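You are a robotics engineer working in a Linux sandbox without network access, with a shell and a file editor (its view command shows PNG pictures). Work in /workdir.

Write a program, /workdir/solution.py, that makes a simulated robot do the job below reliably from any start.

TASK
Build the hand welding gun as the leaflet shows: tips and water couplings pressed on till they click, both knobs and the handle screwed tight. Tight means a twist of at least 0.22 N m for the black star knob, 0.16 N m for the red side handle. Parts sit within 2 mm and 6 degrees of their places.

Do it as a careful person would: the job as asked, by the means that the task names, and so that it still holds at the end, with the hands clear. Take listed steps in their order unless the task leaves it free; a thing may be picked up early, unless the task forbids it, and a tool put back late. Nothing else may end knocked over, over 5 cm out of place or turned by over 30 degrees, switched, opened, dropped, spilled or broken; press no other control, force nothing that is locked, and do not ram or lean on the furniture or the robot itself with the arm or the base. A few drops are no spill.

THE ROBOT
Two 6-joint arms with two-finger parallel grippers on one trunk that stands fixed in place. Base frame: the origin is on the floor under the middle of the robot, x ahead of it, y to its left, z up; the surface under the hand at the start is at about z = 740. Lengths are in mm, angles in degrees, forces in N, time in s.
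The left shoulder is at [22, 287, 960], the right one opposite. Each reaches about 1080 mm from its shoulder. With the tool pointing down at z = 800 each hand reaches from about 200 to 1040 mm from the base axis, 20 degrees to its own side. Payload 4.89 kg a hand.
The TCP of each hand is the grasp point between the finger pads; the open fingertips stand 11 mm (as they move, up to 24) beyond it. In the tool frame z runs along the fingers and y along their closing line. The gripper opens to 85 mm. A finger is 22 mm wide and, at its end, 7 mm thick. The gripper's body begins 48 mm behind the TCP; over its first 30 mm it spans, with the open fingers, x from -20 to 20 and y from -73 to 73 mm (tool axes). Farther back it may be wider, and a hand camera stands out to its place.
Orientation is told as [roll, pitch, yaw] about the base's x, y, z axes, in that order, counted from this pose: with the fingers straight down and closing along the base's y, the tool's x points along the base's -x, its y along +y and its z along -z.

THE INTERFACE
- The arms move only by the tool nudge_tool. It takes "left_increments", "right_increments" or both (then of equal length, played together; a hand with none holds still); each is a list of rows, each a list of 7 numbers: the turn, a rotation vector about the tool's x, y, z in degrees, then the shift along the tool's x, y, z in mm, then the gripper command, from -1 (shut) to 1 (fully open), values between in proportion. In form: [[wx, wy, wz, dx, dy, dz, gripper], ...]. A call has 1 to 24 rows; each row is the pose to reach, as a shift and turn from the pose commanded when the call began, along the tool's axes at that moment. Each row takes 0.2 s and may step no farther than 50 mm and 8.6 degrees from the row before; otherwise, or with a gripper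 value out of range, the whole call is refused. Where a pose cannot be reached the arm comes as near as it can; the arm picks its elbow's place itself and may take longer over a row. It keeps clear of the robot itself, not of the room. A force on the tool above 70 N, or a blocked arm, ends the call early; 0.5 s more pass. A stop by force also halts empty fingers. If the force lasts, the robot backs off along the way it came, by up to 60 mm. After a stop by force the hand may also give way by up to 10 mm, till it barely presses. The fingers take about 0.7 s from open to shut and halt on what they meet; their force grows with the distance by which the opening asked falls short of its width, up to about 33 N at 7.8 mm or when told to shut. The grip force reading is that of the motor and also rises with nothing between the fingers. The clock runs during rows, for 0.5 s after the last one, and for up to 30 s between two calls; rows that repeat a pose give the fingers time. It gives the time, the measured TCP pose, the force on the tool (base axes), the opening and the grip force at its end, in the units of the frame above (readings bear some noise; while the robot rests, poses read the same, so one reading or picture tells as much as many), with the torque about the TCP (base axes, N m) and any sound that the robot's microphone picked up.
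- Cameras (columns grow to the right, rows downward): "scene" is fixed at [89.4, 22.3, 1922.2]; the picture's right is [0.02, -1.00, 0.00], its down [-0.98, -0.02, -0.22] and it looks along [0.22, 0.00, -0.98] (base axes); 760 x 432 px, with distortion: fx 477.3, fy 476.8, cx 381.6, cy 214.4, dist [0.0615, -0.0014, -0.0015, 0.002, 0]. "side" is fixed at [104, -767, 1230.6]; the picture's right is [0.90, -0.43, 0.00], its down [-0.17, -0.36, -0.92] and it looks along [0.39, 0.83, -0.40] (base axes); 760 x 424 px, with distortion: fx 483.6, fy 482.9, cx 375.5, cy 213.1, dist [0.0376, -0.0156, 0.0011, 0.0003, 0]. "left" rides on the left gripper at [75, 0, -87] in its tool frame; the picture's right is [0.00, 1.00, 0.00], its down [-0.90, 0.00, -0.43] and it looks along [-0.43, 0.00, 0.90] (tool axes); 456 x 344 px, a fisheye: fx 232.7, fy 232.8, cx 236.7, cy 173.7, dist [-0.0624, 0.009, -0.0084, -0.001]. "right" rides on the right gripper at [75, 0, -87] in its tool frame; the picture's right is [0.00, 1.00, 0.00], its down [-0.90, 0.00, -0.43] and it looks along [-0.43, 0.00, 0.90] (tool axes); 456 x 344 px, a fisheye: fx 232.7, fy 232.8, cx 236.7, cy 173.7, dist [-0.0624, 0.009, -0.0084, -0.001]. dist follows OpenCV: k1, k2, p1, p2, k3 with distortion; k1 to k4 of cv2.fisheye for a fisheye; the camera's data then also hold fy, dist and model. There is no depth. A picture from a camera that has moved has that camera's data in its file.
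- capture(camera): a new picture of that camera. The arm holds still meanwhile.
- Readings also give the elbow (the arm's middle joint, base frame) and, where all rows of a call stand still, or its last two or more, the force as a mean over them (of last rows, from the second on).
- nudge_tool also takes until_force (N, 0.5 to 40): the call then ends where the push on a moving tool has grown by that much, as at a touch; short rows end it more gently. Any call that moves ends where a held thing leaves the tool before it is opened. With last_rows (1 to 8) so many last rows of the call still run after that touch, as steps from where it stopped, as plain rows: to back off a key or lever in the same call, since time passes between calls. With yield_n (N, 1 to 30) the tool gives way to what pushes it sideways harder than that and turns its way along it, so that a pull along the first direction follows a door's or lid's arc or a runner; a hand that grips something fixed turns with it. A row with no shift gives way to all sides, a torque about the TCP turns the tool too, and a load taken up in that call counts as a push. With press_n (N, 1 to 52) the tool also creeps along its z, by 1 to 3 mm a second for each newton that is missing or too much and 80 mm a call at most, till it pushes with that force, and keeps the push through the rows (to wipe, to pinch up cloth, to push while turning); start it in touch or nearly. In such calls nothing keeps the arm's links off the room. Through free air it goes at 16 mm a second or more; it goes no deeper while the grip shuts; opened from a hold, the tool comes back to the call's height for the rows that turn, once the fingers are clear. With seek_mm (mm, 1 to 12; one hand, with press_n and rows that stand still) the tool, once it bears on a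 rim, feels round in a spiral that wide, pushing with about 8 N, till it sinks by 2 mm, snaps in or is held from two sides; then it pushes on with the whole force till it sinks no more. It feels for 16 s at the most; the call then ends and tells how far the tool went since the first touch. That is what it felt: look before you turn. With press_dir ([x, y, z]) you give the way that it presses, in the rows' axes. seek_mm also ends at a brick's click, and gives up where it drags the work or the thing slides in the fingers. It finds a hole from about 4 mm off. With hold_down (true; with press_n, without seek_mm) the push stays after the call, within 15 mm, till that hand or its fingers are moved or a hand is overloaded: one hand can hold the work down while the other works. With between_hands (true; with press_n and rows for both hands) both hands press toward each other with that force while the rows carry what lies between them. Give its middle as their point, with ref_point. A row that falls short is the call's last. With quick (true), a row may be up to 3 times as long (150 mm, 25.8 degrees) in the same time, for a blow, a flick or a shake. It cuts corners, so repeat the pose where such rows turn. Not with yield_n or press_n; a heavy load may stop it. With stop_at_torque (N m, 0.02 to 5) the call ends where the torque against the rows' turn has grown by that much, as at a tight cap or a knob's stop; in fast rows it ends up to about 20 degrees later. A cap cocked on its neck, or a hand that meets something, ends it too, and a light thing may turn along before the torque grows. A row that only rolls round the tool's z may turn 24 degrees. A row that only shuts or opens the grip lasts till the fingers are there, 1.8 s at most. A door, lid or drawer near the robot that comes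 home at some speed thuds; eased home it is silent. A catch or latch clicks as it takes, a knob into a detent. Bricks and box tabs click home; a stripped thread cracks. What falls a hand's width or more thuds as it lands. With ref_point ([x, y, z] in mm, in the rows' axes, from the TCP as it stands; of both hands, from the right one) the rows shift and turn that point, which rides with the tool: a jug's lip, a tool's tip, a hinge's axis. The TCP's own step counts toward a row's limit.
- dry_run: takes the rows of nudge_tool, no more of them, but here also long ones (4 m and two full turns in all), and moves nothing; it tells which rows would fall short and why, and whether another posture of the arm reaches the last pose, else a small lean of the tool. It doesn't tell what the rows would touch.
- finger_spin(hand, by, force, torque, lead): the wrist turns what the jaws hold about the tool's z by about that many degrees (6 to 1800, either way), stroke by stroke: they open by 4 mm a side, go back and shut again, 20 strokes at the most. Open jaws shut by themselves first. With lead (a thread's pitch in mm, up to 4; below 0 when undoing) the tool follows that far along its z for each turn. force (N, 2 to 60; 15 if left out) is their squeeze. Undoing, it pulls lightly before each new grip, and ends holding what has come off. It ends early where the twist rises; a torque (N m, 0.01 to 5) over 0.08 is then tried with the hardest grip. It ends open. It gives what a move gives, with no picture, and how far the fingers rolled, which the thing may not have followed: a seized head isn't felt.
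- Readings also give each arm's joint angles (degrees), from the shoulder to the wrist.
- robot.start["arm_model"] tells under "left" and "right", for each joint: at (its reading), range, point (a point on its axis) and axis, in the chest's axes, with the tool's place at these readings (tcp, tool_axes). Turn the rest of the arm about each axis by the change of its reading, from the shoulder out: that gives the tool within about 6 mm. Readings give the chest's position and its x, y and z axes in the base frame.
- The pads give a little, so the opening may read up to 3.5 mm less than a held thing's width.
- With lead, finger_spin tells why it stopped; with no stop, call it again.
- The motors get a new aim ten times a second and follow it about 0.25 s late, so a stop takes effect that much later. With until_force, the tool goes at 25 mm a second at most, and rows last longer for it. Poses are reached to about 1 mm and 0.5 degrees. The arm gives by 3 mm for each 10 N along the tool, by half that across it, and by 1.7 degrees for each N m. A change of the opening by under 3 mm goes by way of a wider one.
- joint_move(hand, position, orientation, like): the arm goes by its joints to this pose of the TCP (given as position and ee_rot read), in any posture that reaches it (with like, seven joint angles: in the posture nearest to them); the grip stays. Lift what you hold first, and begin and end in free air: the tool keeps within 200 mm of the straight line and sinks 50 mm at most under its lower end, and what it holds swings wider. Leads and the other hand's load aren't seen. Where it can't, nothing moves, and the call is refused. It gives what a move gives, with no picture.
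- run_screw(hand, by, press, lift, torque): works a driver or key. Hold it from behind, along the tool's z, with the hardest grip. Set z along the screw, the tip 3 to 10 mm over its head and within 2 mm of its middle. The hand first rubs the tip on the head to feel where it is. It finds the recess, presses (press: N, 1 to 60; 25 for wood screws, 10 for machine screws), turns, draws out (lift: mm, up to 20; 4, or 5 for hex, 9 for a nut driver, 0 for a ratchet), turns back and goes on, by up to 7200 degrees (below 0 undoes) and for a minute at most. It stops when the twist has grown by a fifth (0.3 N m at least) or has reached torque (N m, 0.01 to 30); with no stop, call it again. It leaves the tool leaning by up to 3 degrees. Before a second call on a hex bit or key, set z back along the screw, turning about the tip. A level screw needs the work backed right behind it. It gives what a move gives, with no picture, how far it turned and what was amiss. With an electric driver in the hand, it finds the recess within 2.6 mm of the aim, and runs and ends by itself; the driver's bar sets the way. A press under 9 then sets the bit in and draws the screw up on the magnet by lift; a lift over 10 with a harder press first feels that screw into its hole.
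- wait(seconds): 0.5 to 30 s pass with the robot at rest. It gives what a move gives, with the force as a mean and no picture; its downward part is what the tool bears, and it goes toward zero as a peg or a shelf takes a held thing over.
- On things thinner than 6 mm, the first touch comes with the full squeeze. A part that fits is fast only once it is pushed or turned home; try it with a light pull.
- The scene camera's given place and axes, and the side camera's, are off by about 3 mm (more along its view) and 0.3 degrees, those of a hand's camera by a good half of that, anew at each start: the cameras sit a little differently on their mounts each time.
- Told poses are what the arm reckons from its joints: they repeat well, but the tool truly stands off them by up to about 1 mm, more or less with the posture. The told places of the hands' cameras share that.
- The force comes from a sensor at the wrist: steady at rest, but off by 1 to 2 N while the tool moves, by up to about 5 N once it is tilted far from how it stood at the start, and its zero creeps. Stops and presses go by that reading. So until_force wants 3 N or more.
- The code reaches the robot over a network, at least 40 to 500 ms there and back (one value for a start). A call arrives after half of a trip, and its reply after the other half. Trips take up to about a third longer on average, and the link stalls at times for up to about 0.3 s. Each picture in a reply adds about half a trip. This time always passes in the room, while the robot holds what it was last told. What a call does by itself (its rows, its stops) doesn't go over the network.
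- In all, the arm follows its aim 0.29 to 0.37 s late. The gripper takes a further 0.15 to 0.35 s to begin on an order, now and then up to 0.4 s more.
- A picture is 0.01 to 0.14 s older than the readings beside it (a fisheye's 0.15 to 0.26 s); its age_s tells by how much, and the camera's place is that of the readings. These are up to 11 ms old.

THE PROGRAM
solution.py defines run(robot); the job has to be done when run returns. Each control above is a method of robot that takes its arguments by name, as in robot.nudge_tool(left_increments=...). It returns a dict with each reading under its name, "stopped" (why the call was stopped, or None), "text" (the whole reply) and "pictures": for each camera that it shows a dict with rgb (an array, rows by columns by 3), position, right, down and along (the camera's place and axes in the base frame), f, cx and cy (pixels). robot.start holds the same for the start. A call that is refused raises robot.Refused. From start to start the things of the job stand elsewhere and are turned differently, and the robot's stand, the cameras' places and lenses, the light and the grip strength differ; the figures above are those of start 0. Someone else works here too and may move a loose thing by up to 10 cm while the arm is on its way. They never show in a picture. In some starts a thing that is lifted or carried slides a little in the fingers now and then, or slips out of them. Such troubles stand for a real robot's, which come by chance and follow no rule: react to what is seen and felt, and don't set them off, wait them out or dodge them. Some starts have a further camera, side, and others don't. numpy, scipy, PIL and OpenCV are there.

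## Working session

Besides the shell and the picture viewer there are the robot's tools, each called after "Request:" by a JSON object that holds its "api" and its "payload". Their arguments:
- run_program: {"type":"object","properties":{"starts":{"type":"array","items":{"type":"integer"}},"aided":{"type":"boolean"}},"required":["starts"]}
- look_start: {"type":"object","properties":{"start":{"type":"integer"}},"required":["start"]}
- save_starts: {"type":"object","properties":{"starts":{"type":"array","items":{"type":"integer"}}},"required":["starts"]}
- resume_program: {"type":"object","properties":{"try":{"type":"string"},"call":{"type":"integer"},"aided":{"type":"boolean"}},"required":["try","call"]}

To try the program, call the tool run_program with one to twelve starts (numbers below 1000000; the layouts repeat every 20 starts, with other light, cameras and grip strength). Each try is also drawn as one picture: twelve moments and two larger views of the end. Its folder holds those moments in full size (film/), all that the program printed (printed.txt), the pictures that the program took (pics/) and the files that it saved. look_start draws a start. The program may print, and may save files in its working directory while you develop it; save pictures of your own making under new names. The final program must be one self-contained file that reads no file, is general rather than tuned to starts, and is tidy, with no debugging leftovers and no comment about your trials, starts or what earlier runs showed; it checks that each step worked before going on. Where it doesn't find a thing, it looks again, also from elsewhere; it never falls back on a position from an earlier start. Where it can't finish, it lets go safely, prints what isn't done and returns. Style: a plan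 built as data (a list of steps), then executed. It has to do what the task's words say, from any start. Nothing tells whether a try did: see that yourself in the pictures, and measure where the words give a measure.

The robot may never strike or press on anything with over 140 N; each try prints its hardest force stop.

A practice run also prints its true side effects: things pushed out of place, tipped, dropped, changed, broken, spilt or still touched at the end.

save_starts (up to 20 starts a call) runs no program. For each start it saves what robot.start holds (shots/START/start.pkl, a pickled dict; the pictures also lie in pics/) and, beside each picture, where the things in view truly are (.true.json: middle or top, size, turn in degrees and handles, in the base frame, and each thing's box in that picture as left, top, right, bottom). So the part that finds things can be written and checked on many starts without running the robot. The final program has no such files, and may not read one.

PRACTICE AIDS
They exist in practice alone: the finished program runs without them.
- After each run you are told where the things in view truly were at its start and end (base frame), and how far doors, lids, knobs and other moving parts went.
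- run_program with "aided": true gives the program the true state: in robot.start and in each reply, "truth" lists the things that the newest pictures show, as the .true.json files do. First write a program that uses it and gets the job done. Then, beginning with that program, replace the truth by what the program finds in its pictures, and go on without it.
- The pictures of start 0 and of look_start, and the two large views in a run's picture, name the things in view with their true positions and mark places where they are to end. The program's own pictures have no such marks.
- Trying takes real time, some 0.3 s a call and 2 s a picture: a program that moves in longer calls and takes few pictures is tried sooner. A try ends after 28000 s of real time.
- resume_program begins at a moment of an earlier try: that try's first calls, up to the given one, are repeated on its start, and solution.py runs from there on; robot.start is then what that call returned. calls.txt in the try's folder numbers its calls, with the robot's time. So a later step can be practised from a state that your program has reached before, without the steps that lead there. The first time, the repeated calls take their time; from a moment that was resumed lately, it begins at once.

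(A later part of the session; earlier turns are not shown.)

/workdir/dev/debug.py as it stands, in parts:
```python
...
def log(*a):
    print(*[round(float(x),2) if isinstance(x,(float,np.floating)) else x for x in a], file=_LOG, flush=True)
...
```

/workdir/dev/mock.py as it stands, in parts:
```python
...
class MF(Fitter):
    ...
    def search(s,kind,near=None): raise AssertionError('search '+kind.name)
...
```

```bash
cd /workdir; cat src/i_work.py src/y_steps.py src/z_main.py dev/debug.py dev/mk.sh dev/lib.py dev/ed.py dev/sv.py
```

```text
# ------------------------------------------------------------------ taking parts and moving them about

DETOUR = 9.0        # what it is worth, in the planner's costs, to avoid setting a part down on the way
DROP = 5.0          # how far above the bench a part may be let go


class Handler(Scene):
    def __init__(self, robot, plan):
        super().__init__(robot)
        self.plan = plan
        self.barred = []            # arms, each with a posture that it cannot take
        self.tried = []             # tool poses at which taking a part has failed
        self.width = 0.0            # opening of the fingers on the load
        self.lost = None            # the kind of a part that has to be looked for, and where

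    def planner(self, obstacles, arms=None):
        costs = {arm: float(arm is not self.active) for arm in (self.arms if arms is None else arms)}
        return Planner(obstacles, costs, self.barred, self.tried)

    def checked(self, choose):
        """The best way that choose gives and the robot confirms as within its reach."""
        for _ in range(20):
            way = choose()
            if way is None:
                break
            self.use(way.arm)
            blocked = [berth.tool for berth in (way.take, way.put)
                       if not way.arm.would_reach([shifted(berth.tool, 70 * UP), berth.tool])]
            if not blocked:
                return way
            log("out of reach", way.arm.side, [tool[:3, 3] for tool in blocked], [lean_of(tool) for tool in blocked])
            self.barred += [(way.arm, way.arm.solve(tool)) for tool in blocked]
        raise Trouble("no way to take hold")

    def lose(self, kind, near, how):
        self.lost = (kind, near)
        raise Trouble(f"the {kind.name} {how}")

    def look_over(self, thing, choose):
        """Brings a hand over a part and finds it exactly; choose(arms) plans the way to take it."""
        for _ in range(4):
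            way = self.checked(lambda: choose(self.arms))
            arm, expected = way.arm, thing.middle
            log("way", thing.kind.name, arm.side, way.cost, way.hold.cost, way.take.cost, way.put.cost, lean_of(way.take.tool), way.take.opening)
            self.tried.append(way.take.tool)
            lookout = self.raised(arm, way.take.tool @ pose((0, 0, -50)), FULLY_OPEN, 15, 15)
            self.travel(arm, shifted(lookout, max(0, -100 * lookout[2, 0]) * UP), FULLY_OPEN)
            if not self.check_on(thing, arm.look()):
                self.loose.remove(thing)
                self.lose(thing.kind, thing.middle, "is not where it was")
            self.tried.pop()
            if np.linalg.norm(thing.middle - expected) < 8 and choose([arm]):
                break
        return self.checked(lambda: choose([arm]))

    def grasp(self, thing, choose):
        way = self.look_over(thing, choose)
        arm = way.arm
        self.tried.append(way.take.tool)
        self.travel(arm, self.raised(arm, way.take.tool, way.take.opening), way.take.opening)
        if arm.feel(way.take.tool, 4) > 2:
            raise Trouble(f"the fingers met something beside the {thing.kind.name}")
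        frame, support = refit(thing, [arm.look()], self.things(thing), 2)
        log("between", frame[:3, 3] - thing.frame[:3, 3], support)
        if 0 < support < 0.16 or (support > 0.4 and not is_near(frame, thing.frame, 4, 12)):
            raise Trouble(f"the {thing.kind.name} is not between the fingers")
        arm.grip(0)
        self.loose.remove(thing)
        if abs(arm.opening - way.hold.width) > 3.5:
            arm.grip(way.take.opening)
            self.lose(thing.kind, thing.middle, "was missed by the fingers")
        self.tried.pop()
        held, planned = inverse(arm.tool) @ way.take.part, inverse(way.hold.frame)
        self.load = Thing(thing.kind, pose((held[0, 3], planned[1, 3], held[2, 3]), planned[:3, :3]))
        self.width = arm.opening
        return way

    def take(self, thing, choose):
        way = self.grasp(thing, choose)
        log("held", self.load.kind.name, self.load.frame[:3].ravel().round(4).tolist())
        way.arm.move(shifted(way.arm.aim, 25 * UP), stride=8)
        self.gauge(way.arm, way.arm.look())
        return way

    def has_slipped(self, arm):
        return abs(arm.opening - self.width) > 4

    def gauge(self, arm, view):
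        """Measures how the load sits in the fingers; it may have slid down."""
        if self.has_slipped(arm):
            raise Trouble(f"the {self.load.kind.name} has left the fingers")
        kind, guess = self.load.kind, arm.tool @ self.load.frame
        about = flat(*apply(arm.tool, (0, 0, reach_of_fingers(self.width) - 6)), bearing(arm.tool[:3, 1]) - 90)
        firm, support = fit(kind.shape, guess, [view], (1, 1, 0, 0, 0, 0.7), 3, about)
        slid, better = max((fit(kind.shape, shifted(guess, -down * UP), [view], (0.5, 1, 3, 0, 5 * (kind.radius > 30), 1), 7, about)
                            for down in (0, 6)), key=lambda result: result[1])
        log("gauge", six(about, guess, firm), round(support, 2), six(about, guess, slid), round(better, 2))
        self.load.frame = inverse(arm.tool) @ (slid if better > max(support + 0.15, 0.5) else firm if support > 0.4 else guess)

    def let_go(self, arm, opening):
        """Opens the fingers, lifts the hand clear and looks back."""
        self.load = None
        arm.grip(opening)
        arm.move(shifted(arm.aim, 55 * UP), stride=14)
        return arm.look()

    def leave(self, arm, thing, berth):
        """Lets go of a part that rests on the bench."""
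        view = self.let_go(arm, berth.opening)
        thing.frame = thing.kind.settled(berth.part)
        self.loose.append(thing)
        self.check_on(thing, view)

    def set_down(self, arm, thing, berth):
        self.travel(arm, self.raised(arm, berth.part @ inverse(self.load.frame)))
        self.gauge(arm, arm.look())
        tool = berth.part @ inverse(self.load.frame)
        arm.move(self.raised(arm, tool, room=6, margin=1), stride=10)
        arm.feel(shifted(tool, -6 * UP), 3.5)
        self.leave(arm, thing, berth)

    def free_spots(self, thing):
        """Places on the bench with room all round, now and when the gun is built; the handiest first."""
        gun = [Thing(task.kind, self.jig.frame @ task.seat) for task in self.plan]
        ground, radius = Ground(self.things(thing) + gun), thing.kind.radius
        disc = np.array([(*p, 0.0) for share in (0.2, 0.4, 0.6, 0.8, 1) for p in arc(0, 0, share, count=round(30 * share))])
        grid = [(x, y, 0) for x in range(-520, 521, 40) for y in range(-220, 121, 34) if y > max(radius, 80) - 265]
        spots = [np.array([*spot[:2], TABLE]) for spot in apply(self.jig.frame, grid)]
        spots = [spot for spot in spots if ground.headroom(spot + disc * (radius + 22), 15) >= 0]
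        return sorted(spots, key=lambda spot: np.linalg.norm(spot - thing.middle) + sum(
            2 * max(0, abs(np.linalg.norm((spot - arm.base)[:2]) - 590) - 210) for arm in self.arms))

    def restage(self, thing, goals):
        """Takes a part and sets it down in one of some poses."""
        way = self.take(thing, lambda arms: self.planner(self.things(thing), arms).way(thing, goals, drop=DROP))
        self.set_down(way.arm, thing, way.put)

    def tidy_away(self, thing, away_from=None):
        """Moves a part to a free place, as near to upright as one grip allows; tells whether it could."""
        kind, planner = thing.kind, self.planner(self.things(thing))
        spots = [spot for spot in self.free_spots(thing)
                 if away_from is None or np.linalg.norm(spot - away_from.middle) > away_from.kind.radius + 160]
        righting = [hold for hold in holds_of(kind) if 40 < lean_of(hold.frame) < 65]
        for landing, spot in itertools.product(kind.landings, spots[:4] + spots[4:25:5]):
            goals = kind.poses_at(spot, landing)
            if kind.rest_of(landing) and planner.way(thing, goals, drop=DROP):
                goals = [goal for goal in goals if planner.way(Thing(kind, kind.settled(goal)), holds=righting)]
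            if goals and planner.way(thing, goals, drop=DROP):
                self.restage(thing, goals)
                return True
        return False

    def drag_clear(self, thing):
        """Slides a part by its ends to where the fingers can get at its middle."""
        planner, options = self.planner(self.things(thing)), []

        def choose(shift, arms):
            return self.planner(self.things(thing), arms).way(
                thing, [shifted(thing.frame, shift)], -shift / 2, holds=holds_of(thing.kind, True))

        for distance, yaw in itertools.product((30, 55, 80) if thing.kind.ends else (), range(0, 360, 30)):
            shift = turn(yaw * UP) @ (distance, 0, 0)
            swept = apply(thing.frame, thing.kind.skin) + np.linspace(0.2, 1, 8)[:, None, None] * shift
            if planner.ground.headroom(swept.reshape(-1, 3), 3) > -1:
                onward = planner.way(Thing(thing.kind, shifted(thing.frame, shift)), limit=DETOUR)
                way = onward and choose(shift, self.arms)
                if way:
                    options.append((way.cost + onward.cost + distance / 50, shift))
        if not options:
            self.loose.remove(thing)
            self.lose(thing.kind, thing.middle, "cannot be gripped where it lies")
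        _, shift = min(options, key=lambda option: option[0])
        log("dragging", shift)
        way = self.grasp(thing, functools.partial(choose, shift))
        way.arm.move(shifted(way.arm.aim, shift), stride=6)
        self.leave(way.arm, thing, way.put)

    def free_up(self, thing):
        """Moves a part that is hard to get at, or else a neighbour that keeps the fingers off it."""
        if self.tidy_away(thing):
            return
        way = self.planner([other for other in self.things() if other not in self.loose]).way(thing)
        if way:
            hand = apply(way.take.tool, hand_skin(way.take.opening))
            gaps = {other: other.kind.shape.distance(apply(inverse(other.frame), hand)).min()
                    for other in self.loose if other is not thing}
            if any(gaps[other] < 10 and self.tidy_away(other, thing) for other in sorted(gaps, key=gaps.get)):
                return
        self.drag_clear(thing)

    def empty_hand(self):
        """Gets the hand clear, and sets down what it still holds."""
        arm = self.active
        if arm is None:
            return
        if self.load and self.has_slipped(arm):
            self.lost, self.load = (self.load.kind, arm.position), None
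            arm.grip(self.width + 6)
        arm.move(self.raised(arm, arm.aim, room=25, margin=2), stride=12)
        if self.load:
            thing = Thing(self.load.kind, arm.tool @ self.load.frame)
            planner, hold = self.planner(self.things()), Hold(0, inverse(self.load.frame), round(self.width, 1))
            berths = (planner.berth(arm, hold, thing.kind.poses_at(spot, thing.frame), 0, STRAIGHT_DOWN, 3 * DROP)
                      for spot in self.free_spots(thing))
            berth = next(filter(None, berths), None)
            if berth is None:
                raise Trouble(f"there is no place to put the {thing.kind.name} down")
            self.set_down(arm, thing, berth)


# ------------------------------------------------------------------ mounting parts

RUN_UP = 15.0       # how far before its seat a tip is lined up
PITCH = 1.25        # of the threads


def run_up_to(seat, kind):
    """Where a part's straight way to its seat begins, if it does not simply come down."""
    return RUN_UP * seat[:3, 2] if kind is TIP else STRAIGHT_DOWN


class Fitter(Handler):
    def way_to_seat(self, thing, task, arms=None, limit=np.inf, planner=None):
        seat = self.jig.frame @ task.seat
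        planner = planner or self.fitting_planner(thing, arms)
        holds = [hold for hold in holds_of(task.kind)
                 if task.means != "screw" or (lean_of(hold.frame) < 1 and abs(hold.frame[0, 3]) < 1)]
        return planner.way(thing, task.kind.alike(seat), run_up_to(seat, task.kind), task.slide, holds, limit)

    def fitting_planner(self, thing, arms=None):
        return self.planner(self.things(thing), [arm for arm in arms or self.arms if arm.jig is not None])

    def detour(self, thing, task):
        """The cost and the poses of a place to set a thing down, from which it is easier to mount."""
        kind, planner, fitter = thing.kind, self.planner(self.things(thing)), self.fitting_planner(thing)
        oriented, spots = kind.period_at(kind.rests[0]) == 360, self.free_spots(thing)[:24]
        best = (np.inf, None)
        for rank, landing in enumerate(landing for landing in kind.landings if kind.rest_of(landing) == 0):
            for count, spot in enumerate(spots):
                extra, goals = DETOUR + rank + count / 4, kind.poses_at(spot, landing, range(0, 360, 30))
                if extra < best[0] and planner.way(thing, goals, drop=DROP, limit=best[0] - extra):
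                    onward = [cost_of(self.way_to_seat(Thing(kind, kind.settled(goal)), task, limit=DETOUR, planner=fitter))
                              for goal in (goals if oriented else goals[:1])]
                    if oriented:
                        goals = [goal for goal, cost in zip(goals, onward) if cost < min(onward) + 1.5]
                    cost = extra + min(onward) + cost_of(goals and planner.way(thing, goals, drop=DROP))
                    best = min(best, (cost, goals), key=lambda option: option[0])
        return best

    def make_handy(self, thing, task):
        """Moves or turns a part on the bench until it can be taken straight to its seat."""
        for _ in range(6):
            direct = cost_of(self.way_to_seat(thing, task))
            if direct < DETOUR + 2:
                return
            roundabout, goals = self.detour(thing, task)
            log("detour", roundabout, direct)
            if direct < roundabout:
                return
            if goals:
                self.restage(thing, goals)
            else:
                self.free_up(thing)

    def uncover(self, task, taken):
        """Moves away the parts that the next one would shut in."""
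        part = Thing(task.kind, self.jig.frame @ task.seat)
        for thing in list(self.loose):
            if thing is not taken and np.linalg.norm(thing.middle - part.middle) < task.kind.radius + thing.kind.radius + 50:
                now, later = (cost_of(self.planner(self.things(thing) + extra).way(thing)) for extra in ([], [part]))
                if later > now + 4:
                    log("uncovering", thing.kind.name)
                    self.tidy_away(thing)

    def line_up(self, arm, seat):
        """Brings the load just above its seat; gives the tool's pose for the seat, as measured from there."""
        run_up = run_up_to(seat, self.load.kind)
        self.travel(arm, self.raised(arm, shifted(seat, run_up) @ inverse(self.load.frame), room=7, margin=4))
        view = arm.look()
        self.gauge(arm, view)
        blockers = [(kind.shape, self.jig.frame @ place) for kind, place in self.mounted]
        blockers.append((self.load.kind.shape, arm.tool @ self.load.frame))
        jig, support = fit(JIG.shape, arm.jig, [view], (1, 1, 0, 0, 0, 0), 3, pose(seat[:3, 3]), blockers)
        log("jig", jig[:3, 3] - arm.jig[:3, 3], support)
        if support > 0.5:
            seat = jig @ inverse(arm.jig) @ seat
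        tool = seat @ inverse(self.load.frame)
        arm.move(self.raised(arm, shifted(tool, run_up), room=6, margin=4), stride=10)
        return tool

    def lay(self, arm, berth, task):
        """Lowers the load over its studs or into its hole, feeling round for them if it catches."""
        for _ in range(3):
            tool = shifted(self.line_up(arm, berth.part), berth.drop * UP)
            arm.feel(shifted(tool, -2.5 * UP))
            log("landed", arm.position - tool[:3, 3])
            for _ in range(2):
                if arm.position[2] - tool[2, 3] > 2:
                    arm.press(-UP, 8, seek_mm=4)
                    log("sought", arm.position - tool[:3, 3])
            if arm.position[2] - tool[2, 3] < 2:
                return
        raise Trouble(f"the {task.kind.name} does not go down to its seat")

    def screw(self, arm, berth, task):
        """Sets the load on its thread and turns it until it is tight."""
        tool = self.line_up(arm, berth.part)
        arm.feel(shifted(tool, -2.5 * UP))
        log("landed", arm.position - tool[:3, 3])
        if arm.position[2] - tool[2, 3] > 9:
            arm.press(-UP, 6, seek_mm=3)
            log("sought", arm.position - tool[:3, 3])
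        if arm.position[2] - tool[2, 3] > 9:
            raise Trouble(f"the {task.kind.name} does not find its thread")
        rolled = 0.0
        for _ in range(5):
            rolled += arm.spin(by=1800, force=20, torque=1.6 * task.twist, lead=PITCH)
            log("spun", rolled, arm.position - tool[:3, 3])
            if arm.stopped and "torque asked for" in arm.stopped:
                if rolled > 500:
                    return
                break
        for _ in range(4):
            arm.spin(by=-1800, force=20, lead=-PITCH)
            if not self.has_slipped(arm):
                break
        arm.grip(0)
        raise Trouble(f"the {task.kind.name} does not run down its thread")

    def click(self, arm, berth, task):
        """Pushes the load on until it is heard to snap in."""
        inward, tool = -berth.part[:3, 2], self.line_up(arm, berth.part)
        before = shifted(tool, -RUN_UP * inward)
        if task.kind is TIP and arm.feel(before, 4) > 2:
            raise Trouble("the tip met something on its way down")
        arm.feel(shifted(tool, 2 * inward))
        log("landed", arm.position - tool[:3, 3])
        if (tool[:3, 3] - arm.position) @ inward > 8:
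            arm.press(inward, 8, seek_mm=3)
            log("sought", arm.position - tool[:3, 3])
        for force in (12, 17, 23, 30, 38):
            if arm.heard("snap", "click") or (tool[:3, 3] - arm.position) @ inward > 9:
                break
            arm.press(inward, force, rows=2)
            log("pressed", force, arm.position - tool[:3, 3], arm.heard("snap", "click"))
        if not arm.heard("snap", "click"):
            arm.move(shifted(arm.aim, (before[:3, 3] - arm.position) @ inward * inward), stride=5)
            raise Trouble(f"the {task.kind.name} does not snap in")

    def is_seated(self, part, views):
        turns = range(0, part.kind.period, 20) if part.kind is KNOB else (0,)
        fits = [refit(Thing(part.kind, part.frame @ flat(0, 0, 0, yaw)), views, self.things(), 2) for yaw in turns]
        frame, support = max(fits, key=lambda result: result[1])
        log("placed", frame[:3, 3] - part.frame[:3, 3], yaw_of(frame @ inverse(part.frame)), support)
        return support > 0.22 and np.linalg.norm(frame[:3, 3] - part.frame[:3, 3]) < 4

    def mount(self, task):
        """One try at a step of the plan."""
        spares = [thing for thing in self.loose if thing.kind is task.kind] or [self.search(task.kind)]
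        thing = min(spares, key=lambda spare: cost_of(self.way_to_seat(spare, task)))
        self.uncover(task, thing)
        self.make_handy(thing, task)
        way = self.take(thing, functools.partial(self.way_to_seat, thing, task))
        arm, part = way.arm, Thing(task.kind, way.put.part)
        getattr(self, task.means)(arm, way.put, task)
        view = self.let_go(arm, max(way.put.opening, arm.opening))
        seat = inverse(self.jig.frame) @ part.frame
        if not self.is_seated(part, [view]) and not self.is_seated(part, self.views_around(part.middle)):
            self.lose(task.kind, part.middle, "is not on its seat")
        self.mounted.append((task.kind, seat))

    def carry_out(self, task):
        """Does a step of the plan; after a mishap it tidies up and tries again."""
        trouble = None
        for _ in range(10):
            try:
                if trouble:
                    self.empty_hand()
                if self.lost:
                    lost, self.lost = self.lost, None
                    self.search(*lost)
                return self.mount(task)
            except Trouble as latest:
                log("TROUBLE", latest)
                trouble = latest
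        raise trouble


# ------------------------------------------------------------------ the plan

# seat: the part's pose in the gun's frame; means: how it is made fast; twist: for screws, in N m;
# slide: how far it may be left to slide home by itself when the fingers cannot follow it.
Step = namedtuple("Step", "name kind seat means twist slide", defaults=("lay", 0.0, 0.0))
SIDEWAYS = step((0, 0, 0, 0, 90, 0))

PLAN = [
    Step("bush on the pivot", BUSH, flat(*PIVOT, DECK), slide=10),
    Step("long arm on the bush", LONG_ARM, flat(*PIVOT, 41.3)),
    Step("short arm on its two studs", SHORT_ARM, flat(*STUD_THREADED, 41)),
    Step("air cylinder between post and long arm", CYLINDER, flat(-83, -65, 45.5, 90)),
    Step("clevis pin through the rear lug", PIN, flat(*POST, 45), slide=9),
    Step("clevis pin through the rod's eye", PIN, flat(*ARM_EYE, 45), slide=9),
    Step("shunt on its two studs", SHUNT, flat(41, -28.5, 57.3)),
    Step("collar on the long arm's stud", COLLAR, flat(*STUD_ARM, 71.5), slide=3),
    Step("collar on the bus bar's stud", COLLAR, flat(*STUD_BUS, 71.5), slide=3),
    Step("spacer on the pivot", SPACER, flat(*PIVOT, 57.3), slide=10),
    Step("spacer on the plain stud", SPACER, flat(*STUD_PLAIN, 57.3), slide=10),
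    Step("spacer on the threaded stud", SPACER, flat(*STUD_THREADED, 57.3), slide=10),
    Step("side plate on the spacers", PLATE, flat(0, -55, 83.5)),
    Step("knob on the pivot", KNOB, flat(*PIVOT, 88), "screw", 0.22),
    Step("knob on the threaded stud", KNOB, flat(*STUD_THREADED, 88), "screw", 0.22),
    Step("tip on the long arm", TIP, flat(STUB_X, -SHOULDER, 49.4, -90) @ SIDEWAYS, "click"),
    Step("tip on the short arm", TIP, flat(STUB_X, STUD_THREADED[1] + SHOULDER, 49.4, 90) @ SIDEWAYS, "click"),
    Step("side handle", HANDLE, flat(*STUD_HANDLE, 82), "screw", 0.16),
    Step("red coupling", RED_COUPLING, flat(*SOCKET_RED, 81.5), "click"),
    Step("blue coupling", BLUE_COUPLING, flat(*SOCKET_BLUE, 81.5), "click"),
]


def run(robot):
    fitter, done = Fitter(robot, PLAN), 0
    try:
        fitter.survey([task.kind for task in PLAN])
        for task in PLAN:
            log("==", task.name)
            fitter.carry_out(task)
            done += 1
    except Trouble as trouble:
        print(f"Stopped: {trouble}. Not done: " + "; ".join(task.name for task in PLAN[done:]))
        with contextlib.suppress(Trouble):
            fitter.empty_hand()
    else:
        print("The gun is built.")
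    with contextlib.suppress(Trouble):
        fitter.park()


# ---- development only
import pickle as _pk, os as _os
_LOG = open('log.txt', 'w')
np.set_printoptions(precision=2, suppress=True, linewidth=200)
def log(*a):
    print(*[round(float(x),2) if isinstance(x,(float,np.floating)) else x for x in a], file=_LOG, flush=True)
_N = [0]
_take0 = Arm._take
def _take1(self, reply):
    r = _take0(self, reply)
    _N[0] += 1
    extra = [l for l in self.text.split('\n') if not l.startswith(('time_s', 'left_', 'right_', 'chest', 'left joints', 'right joints'))]
    log(f"  #{getattr(self.robot,'_n',0)} t={reply.get('time_s')} {self.side[0]} p={self.position} r={reply[self.side+'_ee_rot']} F={self.force} T={self.torque} w={self.opening} g={reply[self.side+'_gripper_force']}", *extra)
    return r
Arm._take = _take1
_look0 = Arm.look
_V = [0]
def _look1(self):
    v = _look0(self)
    _os.makedirs('views', exist_ok=True)
    d = dict(v.__dict__); d['rgb'] = v.rgb.astype(np.uint8); d.pop('clear'); d['side'] = self.side
    d = {k: x for k, x in d.items() if not k.startswith('_')}
    _pk.dump(d, open(f'views/{_V[0]:03d}.pkl', 'wb'))
    log(f'  view {_V[0]}'); v.number = _V[0]
    _V[0] += 1
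    return v
Arm.look = _look1
def six(about, guess, frame):
    change = inverse(about) @ frame @ inverse(guess) @ about
    return np.r_[change[:3, 3], turn_of(change)]
#!/bin/bash
# mk.sh [experiment.py] : build solution.py with debugging
cd /workdir; export LC_ALL=C; cat src/[a-y]*.py dev/debug.py ${1:-src/z_main.py} > solution.py; python3 -m py_compile solution.py
import sys,glob,pickle,time
sys.path.insert(0,'/workdir/dev')
for _f in sorted(glob.glob('/workdir/src/[a-y]*.py')): exec(compile(open(_f).read(),_f,'exec'))
from sheet import sheet
from truth import truth
np.set_printoptions(precision=2,suppress=True,linewidth=200)
def rundir(n):
    r,_,s=str(n).partition(':'); return sorted(glob.glob(f'/workdir/runs/{int(r):03d}_start{s or "*"}'))[0]
def lv(run,k):
    d=pickle.load(open(f'{rundir(run)}/views/{k:03d}.pkl','rb')); v=View.__new__(View); v.__dict__.update(d); v.rgb=v.rgb.astype(np.float32); v.number=k
    v.remount(inverse(v.told)@v.frame); return v
def nviews(run): return len(glob.glob(f'{rundir(run)}/views/*.pkl'))
def old(c,opening=85.):
    tool=pose(c['pose'][0],c['pose'][1]); return View(c,tool,opening,np.eye(4))
def draw(v,items=(),sc=2,crop=None,mask=False):
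    im=cv2.resize(v.rgb.astype(np.uint8),None,fx=sc,fy=sc,interpolation=cv2.INTER_CUBIC); allp=[]
    if mask:
        cs,_=cv2.findContours(cv2.resize(v.clear,None,fx=sc,fy=sc,interpolation=cv2.INTER_NEAREST),cv2.RETR_LIST,cv2.CHAIN_APPROX_NONE); cv2.drawContours(im,cs,-1,(255,0,255),1)
    for shape,P,*col in items:
        _,px,_=visible_edges(shape,v,inverse(v.frame)@P,()); allp.append(px)
        for p in px: cv2.circle(im,tuple(np.round((p+.5)*sc*8-4).astype(int)),8,col[0] if col else (0,255,0),-1,cv2.LINE_AA,3)
    if crop is not None and len(allp[0]):
        lo=np.maximum(allp[0].min(0)-crop,0)*sc; hi=(allp[0].max(0)+crop)*sc; im=im[int(lo[1]):int(hi[1]),int(lo[0]):int(hi[0])]
    return im
def show(ims,cols,size=None,labels=None,out='/workdir/t.png'):
    if size: ims=[cv2.resize(i,None,fx=min(size[0]/i.shape[1],size[1]/i.shape[0]),fy=min(size[0]/i.shape[1],size[1]/i.shape[0]),interpolation=cv2.INTER_AREA) for i in ims]
    sheet(ims,cols,out,labels)
def sub(f,a,b):
    f='/workdir/src/'+f; s=open(f).read(); assert s.count(a)==1,(f,a,s.count(a)); open(f,'w').write(s.replace(a,b))
def between(f,a,b,new):
    """replace from the start of a up to (not including) b"""
    f='/workdir/src/'+f; s=open(f).read(); assert s.count(a)==1,(f,a,s.count(a)); i=s.index(a); j=s.index(b,i+1) if b else len(s); open(f,'w').write(s[:i]+new+s[j:])
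from lib import *
# sv.py run cols scale k...
run,cols,sc=sys.argv[1],int(sys.argv[2]),float(sys.argv[3]); ks=[]
for a in sys.argv[4:]:
    ks+=list(range(int(a.split('-')[0]),int(a.split('-')[1])+1)) if '-' in a else [int(a)]
ks=[k for k in ks if k<nviews(run)]
show([draw(lv(run,k),sc=sc) for k in ks],cols,labels=ks)
```

```bash
cd /workdir/dev; cat rs.py | head -60; cat lg.sh; cd ../runs; python3 - <<'E'
import glob,re,collections
import numpy as np
S=collections.defaultdict(list)
for f in sorted(glob.glob('0[12][09]_start*/log.txt')):
    kind=None
    for l in open(f):
        if l.startswith('held'): kind=re.match(r'held ([a-z ]+) \[',l).group(1)
        if l.startswith('gauge'):
            m=re.match(r'gauge \[.*?\] ([\d.]+) \[.*?\] ([\d.]+)',l); S[kind].append((max(float(m.group(1)),float(m.group(2))),f[:11]))
for k,v in S.items():
    v.sort(); print(k,len(v),'median',v[len(v)//2][0],[(a,b[4:].replace('start','')) for a,b in v[:7]])
E
```

```text
"""rs.py run[:start] : short summary of a log"""
import sys,re,glob
import numpy as np
def nums(s): return [float(x) for x in re.findall(r'-?\d+\.?\d*(?:e-?\d+)?',s)]
for a in sys.argv[1:]:
    r,_,s=a.partition(':')
    for d in sorted(glob.glob(f'/workdir/runs/{int(r):03d}_start{s or "*"}')):
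        print('\n#####',d.split('/')[-1]); out=[]; view=call=None; rolled=0
        for l in open(d+'/log.txt'):
            l=re.sub(r'\[ +','[',re.sub(' +',' ',l.strip())).replace('np.float64','').replace('array','')
            if l.startswith('view'): view=l[5:]
            elif l.startswith('#'):
                call=l.split()[0]
                m=re.search(r'heard: ([\w, ]*?)(?: stopped|$)',l)
                if m and m.group(1)!='snap': out.append(f'{call} HEARD {m.group(1)}')
                if 'stopped' in l and not re.search('changed by as much|sank and bears|twist at the wrist|snapped',l): out.append(call+' '+l[l.index('stopped'):][:110])
                m=re.search(r'fingers rolled: (\S+)',l)
                if m: rolled+=float(m.group(1))
                if m and 'stopped' in l: out.append(f'roll{rolled:.0f}'+('T' if 'twist at the wrist' in l else '')); rolled=0
            elif l.startswith('=='):
                if len(out)>1 or (out and not out[0].startswith('[')): print(' '.join(out),end=' ')
                out=[f'[{l[3:9]} v{view}]']
            elif l.startswith('calibrated'): out.append('cal '+l.split()[1][0]+l.split()[2]+l.split()[-1])
            elif l.startswith('found'):
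                n=nums(l)
                if n[-1]<0.13 or (n[-2]<0.9 and 'tip' not in l): out.append(l[:60]+';')
            elif l.startswith('way'):
                n=nums(l); side=' right ' in l
                if n[0]>5: out.append(f"way{'R' if side else 'L'}{n[0]:.0f}/lean{n[4]:.0f}")
            elif l.startswith('close look'):
                n=nums(l)
                if not n or np.hypot(n[0],n[1])>5 or n[-1]<0.13: out.append(f'look v{view} '+(f'{n[0]:.0f},{n[1]:.0f} z{n[5]:.1f} m{n[-1]:.2f}' if n else 'NONE'))
            elif l.startswith('gauge'):
                n=nums(l)
                if n[6]<0.33 or n[13]>n[6]+0.14 or np.hypot(n[0],n[1])>1.8: out.append(f'G v{view} {n[0]:.1f},{n[1]:.1f}@{n[6]}|z{n[9]:.1f},p{n[11]:.1f}@{n[13]}')
            elif l.startswith('between'):
                n=nums(l)
                if n[-1]<0.3 or np.hypot(n[0],n[1])>1.8: out.append(f'B v{view} {n[0]:.1f},{n[1]:.1f}@{n[-1]}')
            elif l.startswith('pressed'):
                n=nums(l); out+=[f'P{n[0]:.0f}!{n[1]:.0f},{n[2]:.0f},{n[3]:.0f}'] if 'True' in l else []
            elif l.startswith('jig'):
                n=nums(l)
                if n[-1]<0.55 or np.hypot(n[0],n[1])>1.2: out.append(l)
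            elif l.startswith(('landed','sought')):
                n=nums(l)
                if (abs(n[2])>2 and not re.match(r'.(knob|red|blue|side h)',out[0])) or l.startswith('sought') or np.hypot(n[0],n[1])>5: out.append(f'{l[0].upper()}{n[0]:.1f},{n[1]:.1f},{n[2]:.1f}')
            elif l.startswith('placed'):
                n=nums(l)
                if np.hypot(n[0],n[1])>1.8 or n[-1]<0.35: out.append(f'placed v{view} {n[0]:.1f},{n[1]:.1f}@{n[-1]}')
            elif l.startswith(('held','spun','[')): pass
            elif l.startswith('out of reach'):
                if not out or out[-1]!='OOR': out.append('OOR')
            else: out.append(l[:130]+';')
        print(' '.join(out),end=' ')
#!/bin/bash
# lg.sh run[:start]
r=${1%%:*}; s='*'; [[ $1 == *:* ]] && s=${1##*:}
cat /workdir/runs/$(printf %03d $r)_start$s/log.txt | sed -e 's/stopped in row \([0-9]*\) (\w* hand): the force on the tool changed by as much as was asked.*/TOUCH\1/' -e 's/\[ */[/g' -e 's/  */ /g'Traceback (most recent call last):
  File "<stdin>", line 7, in <module>
AttributeError: 'NoneType' object has no attribute 'group'
```

```bash
cd /workdir/runs; ls | tr '\n' ' '; python3 - <<'E'
import glob,re,collections
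import numpy as np
S=collections.defaultdict(list)
for f in sorted(glob.glob('020_start*/log.txt')+glob.glob('019_start*/log.txt')):
    kind=None
    for l in open(f):
        if l.startswith('held'): kind=l[5:12]
        if l.startswith('gauge'):
            m=re.match(r'gauge \[.*?\] ([\d.]+) \[.*?\] ([\d.]+)',l); S[kind].append((max(float(m.group(1)),float(m.group(2))),f[:11]))
print()
for k,v in S.items():
    v.sort(); print(k,len(v),'median',v[len(v)//2][0],[(a,b[4:].replace('start','')) for a,b in v[:7]])
E
grep -h -B4 "left the tool\|has left the fingers" 020_start*/log.txt | grep -v "^held\|^gauge\|^between" | cut -c1-150 | sed 's/  */ /g; s/F=.*w=/w=/' | head -70
```

```text
002_start0 003_start0 004_start0 005_start0 006_start0 007_start0 008_start20 008_start21 009_start22 009_start23 009_start24 009_start25 009_start26 009_start27 009_start28 009_start31 009_start35 009_start36 009_start38 009_start39 010_start0 011_start22 012_start23 013_start23 014_start23 015_start22 015_start24 015_start26 016_start22 017_start40 017_start41 017_start44 017_start45 017_start46 017_start47 017_start48 017_start49 017_start50 017_start55 018_start44 019_start44 020_start62 020_start63 020_start64 020_start67 020_start71 020_start72 020_start73 020_start74 020_start76 020_start77 020_start78 020_start79 
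flanged 26 median 0.54 [(0.33, '62'), (0.47, '72'), (0.48, '63'), (0.48, '76'), (0.49, '63'), (0.49, '71'), (0.49, '78')]
long ar 25 median 0.77 [(0.66, '79'), (0.7, '71'), (0.7, '71'), (0.7, '79'), (0.71, '73'), (0.73, '77'), (0.73, '79')]
short a 30 median 0.77 [(0.66, '76'), (0.67, '71'), (0.67, '79'), (0.68, '73'), (0.7, '77'), (0.7, '78'), (0.71, '73')]
air cyl 24 median 0.57 [(0.5, '77'), (0.51, '64'), (0.51, '72'), (0.52, '67'), (0.52, '76'), (0.53, '73'), (0.53, '74')]
clevis  49 median 0.51 [(0.36, '74'), (0.36, '77'), (0.38, '62'), (0.39, '71'), (0.41, '67'), (0.42, '71'), (0.42, '71')]
shunt [ 24 median 0.66 [(0.54, '64'), (0.55, '67'), (0.55, '73'), (0.56, '77'), (0.58, '63'), (0.59, '67'), (0.62, '71')]
steel c 50 median 0.71 [(0.34, '63'), (0.39, '67'), (0.39, '76'), (0.44, '73'), (0.46, '77'), (0.47, '64'), (0.48, '73')]
nylon s 73 median 0.65 [(0.47, '73'), (0.49, '74'), (0.5, '63'), (0.52, '74'), (0.52, '78'), (0.53, '63'), (0.54, '78')]
side pl 24 median 0.86 [(0.79, '71'), (0.8, '62'), (0.8, '73'), (0.82, '63'), (0.82, '64'), (0.82, '77'), (0.83, '67')]
star kn 73 median 0.57 [(0.1, '64'), (0.17, '64'), (0.18, '67'), (0.18, '67'), (0.18, '67'), (0.18, '76'), (0.19, '67')]
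tip [-0 52 median 0.65 [(0.1, '62'), (0.22, '73'), (0.25, '79'), (0.29, '77'), (0.31, '79'), (0.47, '67'), (0.47, '78')]
side ha 24 median 0.6 [(0.54, '63'), (0.54, '77'), (0.56, '71'), (0.56, '78'), (0.57, '74'), (0.58, '73'), (0.58, '77')]
red cou 22 median 0.61 [(0.45, '76'), (0.49, '73'), (0.5, '74'), (0.5, '74'), (0.54, '67'), (0.55, '71'), (0.56, '63')]
blue co 20 median 0.62 [(0.5, '76'), (0.56, '62'), (0.57, '63'), (0.57, '71'), (0.57, '78'), (0.58, '77'), (0.59, '74')]
 #82 t=203.3 l p=[ 573.3 -234.9 797.9] r=[0.2, -0.3, -119.9] w=17.8 g=30.1
 view 32
 #84 t=208.2 l p=[553.9 90.3 888.1] r=[0.2, -0.4, -87.8] w=0.0 g=23.9 heard: thud stopped in row 16 (left hand
TROUBLE stopped in row 16 (left hand): the held thing left the tool; the commanded pose is now the measured one
--
 #102 t=244.4 l p=[562.5 -46. 772.7] r=[-0.3, -0.2, 44.8] w=17.8 g=29.7
 #103 t=246.3 l p=[562.5 -45.9 797.6] r=[-0.3, -0.1, 44.8] w=2.1 g=2.3
 view 38
TROUBLE the flanged bush has left the fingers
--
 #497 t=1395.6 l p=[345.6 18.1 779.1] r=[0.3, 0.0, -14.8] w=18.9 g=29.7
 #498 t=1397.6 l p=[345.5 18.2 804.3] r=[0.3, 0.0, -14.8] w=8.4 g=1.2
 view 136
TROUBLE the red coupling has left the fingers
--
 #257 t=469.8 l p=[621.2 33. 773.3] r=[0.2, -0.1, 45.2] w=21.6 g=19.7
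 #258 t=471.5 l p=[621.2 32.9 798.4] r=[0.2, -0.1, 45.2] w=0.0 g=16.1
 view 77
TROUBLE the nylon spacer has left the fingers
--
 #288 t=569.1 l p=[ 361.9 -108.3 798.1] r=[0.0, -0.3, 15.0] w=22.0 g=32.7
 view 84
 #290 t=572.2 l p=[388.5 20.1 887.2] r=[-0.1, 0.0, 30.8] w=0.0 g=25.0 heard: thud stopped in row 10 (left h
TROUBLE stopped in row 10 (left hand): the held thing left the tool; the commanded pose is now the measured one
--
 #119 t=300.1 l p=[415.2 633.9 791.9] r=[-0.1, 0.0, 92.5] w=18.0 g=24.5
 view 41
 #121 t=303.7 l p=[418. 583.7 880.4] r=[0.3, -0.2, 92.1] w=0.0 g=20.5 stopped in row 8 (left hand): the held t
TROUBLE stopped in row 8 (left hand): the held thing left the tool; the commanded pose is now the measured one
--
 view 46
 #140 t=348.1 l p=[427.8 637.1 767.4] r=[-0.2, 0.0, 83.5] w=18.0 g=24.5
 #141 t=350.6 l p=[427.8 636.9 792.2] r=[-0.1, -0.1, 83.5] w=0.0 g=19.9 stopped in row 5 (left hand): the he
TROUBLE stopped in row 5 (left hand): the held thing left the tool; the commanded pose is now the measured one
--
 #121 t=285.9 l p=[352.8 610.8 791.7] r=[0.2, -0.3, 83.6] w=18.0 g=20.6
 view 41
 #123 t=289.4 l p=[388.7 505. 882.8] r=[0.4, -0.4, 85.5] w=0.0 g=17.0 stopped in row 10 (left hand): the he
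TROUBLE stopped in row 10 (left hand): the held thing left the tool; the commanded pose is now the measured one
--
 #85 t=199.5 r p=[687.6 -41.4 796.6] r=[-0.2, -0.2, 105.1] w=17.5 g=19.2
 view 32
 #87 t=204.1 r p=[495.4 168.4 882.2] r=[0.0, 0.0, 120.0] w=0.0 g=16.5 stopped in row 15 (right hand): the he
TROUBLE stopped in row 15 (right hand): the held thing left the tool; the commanded pose is now the measured one
--
 #151 t=334.0 r p=[299.6 349. 792. ] r=[-0.2, 0.2, 85.0] w=18.0 g=19.6
 view 46
 #153 t=336.8 r p=[380.1 260.1 881.5] r=[0.1, 0.1, 87.1] w=0.0 g=14.9 stopped in row 10 (right hand): the he
TROUBLE stopped in row 10 (right hand): the held thing left the tool; the commanded pose is now the measured one
--
pressed 38 [-10.88 0.03 1.7 ] False
 #517 t=1281.4 r p=[417.1 50.7 811.2] r=[0.1, -0.2, -0.1] w=14.9 g=19.9
TROUBLE the tip does not snap in
 #518 t=1283.2 r p=[417.3 50.6 849.9] r=[0.1, -0.2, -0.1] w=14.9 g=20.4
 #519 t=1285.7 r p=[405.9 43.7 841.3] r=[0.0, -0.1, 7.5] w=0.0 g=16.3 heard: thud stopped in row 4 (right h
TROUBLE stopped in row 4 (right hand): the held thing left the tool; the commanded pose is now the measured one
```

```bash
cd /workdir/runs; ls 020_start62; cat ../dev/truth.py; python3 - <<'E'
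import glob,re,collections
import numpy as np
def nums(s): return [float(x) for x in re.findall(r'-?\d+\.?\d*(?:e-?\d+)?',s)]
for f in sorted(glob.glob('020_start*/log.txt')+glob.glob('017_start*/log.txt')+glob.glob('009_start*/log.txt')):
    kind=None; piv=None; last=None; t0=p0=None; L=open(f).read().split('\n'); out=[]; n=0
    for i,l in enumerate(L):
        if l.startswith('  #'):
            m=re.search(r't=([\d.]+) . p=\[(.*?)\]',l); t,p=float(m.group(1)),np.array(nums(m.group(2)))
        if l.startswith('held'): kind=l[5:14]; t0,p0=t,p; n+=1
        if l.startswith('landed') and piv is None: piv=p[:2]
        if l.startswith('TROUBLE') and ('left the' in l):
            ref=next((x for x in L[i:i+60] if x.startswith('refound')),'')
            out.append((kind,t-t0 if t0 else 0,p0,p,ref))
    for kind,dt,p0,p,ref in out:
        if p0 is None or piv is None: continue
        r=nums(ref)
        print(f[:11],n,kind,'dt %.1f'%dt,'from',(p0[:2]-piv).round(),'at',(p[:2]-piv).round(),round(p[2]-740),'found',(np.array(r[:2])-piv).round() if r else None,np.round(r[5:6],1))
E
```

```text
calls.txt
film
film.png
log.txt
pics
printed.txt
solution.py
views
import json,glob
def truth(s):
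    seen={}
    for f in glob.glob(f'/workdir/shots/{s%20}/pics/*.true.json'):
        for t in json.load(open(f))['things']:
            seen[(t['name'],tuple(t['centre']))]=t
    return [seen[k] for k in sorted(seen)]
017_start41 14 clevis pi dt 2.5 from [ -10. -452.] at [ -10. -451.] 74 found [  24. -420.] [-1.]
017_start47 15 long arm  dt 5.6 from [-208.  224.] at [-171.  176.] 141 found [-214.  249.] [1.]
017_start49 8 flanged b dt 1.7 from [-261. -380.] at [-261. -380.] 57 found [-261. -376.] [1.]
017_start49 8 flanged b dt 2.7 from [-261. -380.] at [-261. -380.] 57 found [-261. -376.] [1.]
017_start49 8 air cylin dt 2.2 from [-48. 466.] at [-48. 466.] 56 found [-48. 471.] [1.]
020_start63 23 flanged b dt 6.8 from [  29. -456.] at [   9. -130.] 148 found [  17. -267.] [1.]
020_start63 23 flanged b dt 1.9 from [  17. -267.] at [  17. -266.] 58 found [  18. -267.] [1.]
020_start63 23 red coupl dt 2.0 from [-200. -202.] at [-200. -202.] 64 found [-200. -202.] [1.]
020_start64 17 nylon spa dt 1.7 from [ 125. -136.] at [ 125. -136.] 58 found [ 131. -144.] [1.]
020_start71 21 nylon spa dt 4.9 from [-183. -328.] at [-157. -200.] 147 found [-197. -328.] [1.]
020_start77 24 short arm dt 5.7 from [-130.  363.] at [-127.  313.] 140 found [-107.  366.] [1.]
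020_start77 24 short arm dt 2.5 from [-117.  366.] at [-117.  366.] 52 found [-107.  365.] [1.]
020_start78 21 short arm dt 5.5 from [-142.  390.] at [-106.  284.] 143 found [-154.  393.] [1.]
020_start79 24 flanged b dt 6.3 from [ 193. -211.] at [ 1. -1.] 142 found [ 66. -40.] [1.]
020_start79 24 long arm  dt 4.5 from [-195.  179.] at [-114.   90.] 142 found [-196.  196.] [1.]
020_start79 24 tip [-0.0 dt 21.1 from [-211.  -39.] at [ -88. -126.] 101 found [  94. -136.] [0.]
```

```bash
cd /workdir/dev; ./lg.sh 20:67 | sed -n '/== blue/,$p' | sed 's/ F=.*w=/ w=/' | cut -c1-230 | head -50; grep -h "out of reach" ../runs/020_start*/log.txt | grep -v "^  #" | cut -c1-150 | sed 's/  */ /g' | head -30
```

```text
== blue coupling
detour 23.38 16.01
out of reach left [array([572.23, -165.12, 764.64]), array([423.68, 380.84, 856.72])] [np.float64(59.99999999999999), np.float64(29.999999999999993)]
out of reach left [array([419.21, 371.72, 850.85])] [np.float64(45.00000000000001)]
out of reach left [array([421.2 , 366.91, 850.85])] [np.float64(45.00000000000001)]
way blue coupling left 18.39 3.67 6.27 8.46 45.0 34.7
 #664 t=1590.9 l p=[560.2 -161.5 930.3] r=[0.3, 42.3, -95.5] w=85.2 g=0.1 left hand out of reach, approached as far as the arm can: row 18 (row 18: joint 3 at its end (1 is at the shoulder); short by 34.0 mm and 5.0 degrees)
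TROUBLE the robot refused: row 1 steps farther than a row can; nothing moved
 #666 t=1592.5 l p=[560.4 -161.2 930.5] r=[0.3, 42.3, -95.5] w=85.2 g=0.0
detour 24.08 19.22
way blue coupling left 19.22 3.67 7.1 8.45 45.0 34.7
 #669 t=1603.2 l p=[566.1 -182.6 894.4] r=[0.8, -15.0, 20.3] w=85.2 g=0.0
 #670 t=1606.4 l p=[566.5 -192.4 875.8] r=[0.2, -42.9, 75.8] w=85.2 g=0.1 left hand out of reach, approached as far as the arm can: row 12 (row 12: joint 3 at its end (1 is at the shoulder); short by 2.0 mm and 5.0 degrees)
TROUBLE the hand did not get to its place
 #671 t=1607.7 l p=[566.3 -192.1 876.1] r=[0.2, -42.9, 75.8] w=85.2 g=0.0
detour 25.92 20.79
way blue coupling left 20.79 3.67 8.67 8.45 45.0 34.7
 #674 t=1613.4 l p=[565.8 -191.3 876. ] r=[0.2, -42.9, 76.3] w=85.2 g=0.0 left hand out of reach, approached as far as the arm can: row 2 (row 2: joint 3 at its end (1 is at the shoulder); short by 3.0 mm and 5.0 degrees)
TROUBLE the hand did not get to its place
 #675 t=1614.7 l p=[565.7 -191.3 876.1] r=[0.2, -42.9, 76.3] w=85.2 g=0.1
detour 26.09 20.83
way blue coupling left 20.83 3.67 8.7 8.46 45.0 34.7
 #678 t=1625.3 l p=[566.9 -193.1 831.9] r=[-2.5, 11.5, -33.2] w=85.2 g=0.1
 #679 t=1627.8 l p=[566.4 -192.9 817.3] r=[-1.5, 28.1, -66.7] w=85.2 g=0.1 left hand out of reach, approached as far as the arm can: row 8 (row 8: joint 3 at its end (1 is at the shoulder); short by 2.0 mm and 5.0 degrees)
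TROUBLE the hand did not get to its place
 #680 t=1629.1 l p=[566.5 -192.7 817.3] r=[-1.5, 28.1, -66.7] w=85.2 g=0.1
detour 27.42 22.44
way blue coupling left 22.44 3.67 10.32 8.46 45.0 34.7
 #683 t=1636.2 l p=[565.2 -189.8 815.7] r=[-1.0, 29.9, -70.0] w=85.2 g=0.1 left hand out of reach, approached as far as the arm can: row 3 (row 3: joint 3 at its end (1 is at the shoulder); short by 4.0 mm and 7.0 degrees)
TROUBLE the hand did not get to its place
 #684 t=1637.5 l p=[565.1 -189.8 815.6] r=[-1.0, 29.9, -70.0] w=85.2 g=0.0
detour 28.02 23.17
way blue coupling left 23.17 3.67 11.05 8.45 45.0 34.7
 #687 t=1647.6 l p=[566.8 -193.5 857.6] r=[-2.8, -22.2, 35.9] w=85.2 g=0.1
 #688 t=1650.5 l p=[566.7 -193.5 873.4] r=[-0.6, -42.6, 76.6] w=85.2 g=0.2 left hand out of reach, approached as far as the arm can: row 10 (row 10: joint 3 at its end (1 is at the shoulder); short by 2.0 mm and 5.0 degrees)
TROUBLE the hand did not get to its place
 #689 t=1651.8 l p=[566.6 -193.3 873.4] r=[-0.6, -42.6, 76.6] w=85.2 g=0.1
detour 29.92 24.79
way blue coupling left 24.79 3.67 12.66 8.45 45.0 34.7
 #692 t=1659.3 l p=[565.7 -192.2 873.4] r=[-0.6, -43.1, 77.0] w=85.2 g=0.0 left hand out of reach, approached as far as the arm can: row 2 (row 2: joint 3 at its end (1 is at the shoulder); short by 3.0 mm and 5.0 degrees)
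TROUBLE the hand did not get to its place
 #693 t=1660.7 l p=[565.6 -192. 873.4] r=[-0.6, -43.1, 77.0] w=85.2 g=0.1
detour 30.09 24.83
way blue coupling left 24.83 3.67 12.7 8.46 45.0 34.7
 #696 t=1671.9 l p=[567.4 -192.8 831.7] r=[-2.9, 10.1, -30.1] w=85.2 g=0.0
 #697 t=1674.5 l p=[565.6 -192.5 817.1] r=[-1.8, 28.5, -67.3] w=85.2 g=0.0 left hand out of reach, approached as far as the arm can: row 9 (row 9: joint 3 at its end (1 is at the shoulder); short by 3.0 mm and 5.0 degrees)
TROUBLE the hand did not get to its place
 #698 t=1675.8 l p=[565.6 -192.4 816.8] r=[-1.8, 28.6, -67.3] w=85.2 g=0.1
detour 31.42 26.44
way blue coupling left 26.44 3.67 14.32 8.46 45.0 34.7
out of reach left [array([302.12, 329.03, 789.21])] [np.float64(0.0)]
out of reach left [array([297.71, 374.84, 767.97])] [np.float64(15.000000000000043)]
out of reach right [array([ 276.27, -269.7 , 770.35])] [np.float64(0.0)]
out of reach right [array([190.35, 186.47, 768.47])] [np.float64(29.999999999999964)]
out of reach left [array([436.57, 449.8 , 767.87])] [np.float64(29.999999999999993)]
out of reach left [array([ 184.85, -188.73, 768.47])] [np.float64(30.000000000000004)]
out of reach left [array([ 185.51, -188.73, 770.01])] [np.float64(14.999999999999996)]
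out of reach right [array([ 198.46, -185.77, 775.15]), array([ 213.46, -159.79, 775.15])] [np.float64(1.2074182697257333e-06), np.float64(1.20741826
out of reach right [array([ 198.47, -183.84, 774.5 ]), array([ 213.47, -157.86, 774.5 ])] [np.float64(15.000000000000043), np.float64(15.00000000000
out of reach left [array([ 198.47, -183.84, 774.5 ]), array([ 213.47, -157.86, 774.5 ])] [np.float64(15.000000000000043), np.float64(15.000000000000
out of reach left [array([ 198.45, -188.77, 775.15]), array([ 213.45, -162.79, 775.15])] [np.float64(1.2074182697257333e-06), np.float64(1.207418269
out of reach right [array([ 198.48, -179.24, 772.6 ]), array([ 213.48, -153.26, 772.6 ])] [np.float64(30.00000000000003), np.float64(30.000000000000
out of reach right [array([ 198.5 , -173.17, 767.45]), array([ 213.45, -164.82, 775.28])] [np.float64(45.00000000000001), np.float64(15.000000000000
out of reach left [array([ 198.48, -179.24, 772.6 ]), array([ 213.48, -153.26, 772.6 ])] [np.float64(30.00000000000003), np.float64(30.0000000000000
out of reach left [array([ 198.42, -198.3 , 772.6 ]), array([ 213.42, -172.32, 772.6 ])] [np.float64(30.00000000000003), np.float64(30.0000000000000
out of reach left [array([ 572.23, -165.12, 764.64]), array([423.68, 380.84, 856.72])] [np.float64(59.99999999999999), np.float64(29.999999999999993)
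out of reach left [array([419.21, 371.72, 850.85])] [np.float64(45.00000000000001)]
out of reach left [array([421.2 , 366.91, 850.85])] [np.float64(45.00000000000001)]
out of reach left [array([285.57, 340.24, 770.23])] [np.float64(15.000000000000043)]
out of reach right [array([285.44, 353.89, 771.5 ])] [np.float64(8.537736462515939e-07)]
out of reach left [array([223.22, 145.84, 767.15])] [np.float64(0.0)]
out of reach left [array([221.9 , 150.75, 767.98])] [np.float64(14.99999999999997)]
out of reach left [array([223.22, 140.75, 767.98])] [np.float64(15.000000000000018)]
out of reach left [array([271.14, 546.03, 767.21])] [np.float64(0.0)]
out of reach right [array([268.83, 418.21, 767.21])] [np.float64(1.2074182697257333e-06)]
out of reach right [array([269.48, 423.41, 769.52])] [np.float64(15.00000000000007)]
out of reach right [array([267.2 , 405.08, 769.52])] [np.float64(15.00000000000007)]
out of reach left [array([297.32, 343.53, 769.52])] [np.float64(15.000000000000043)]
```

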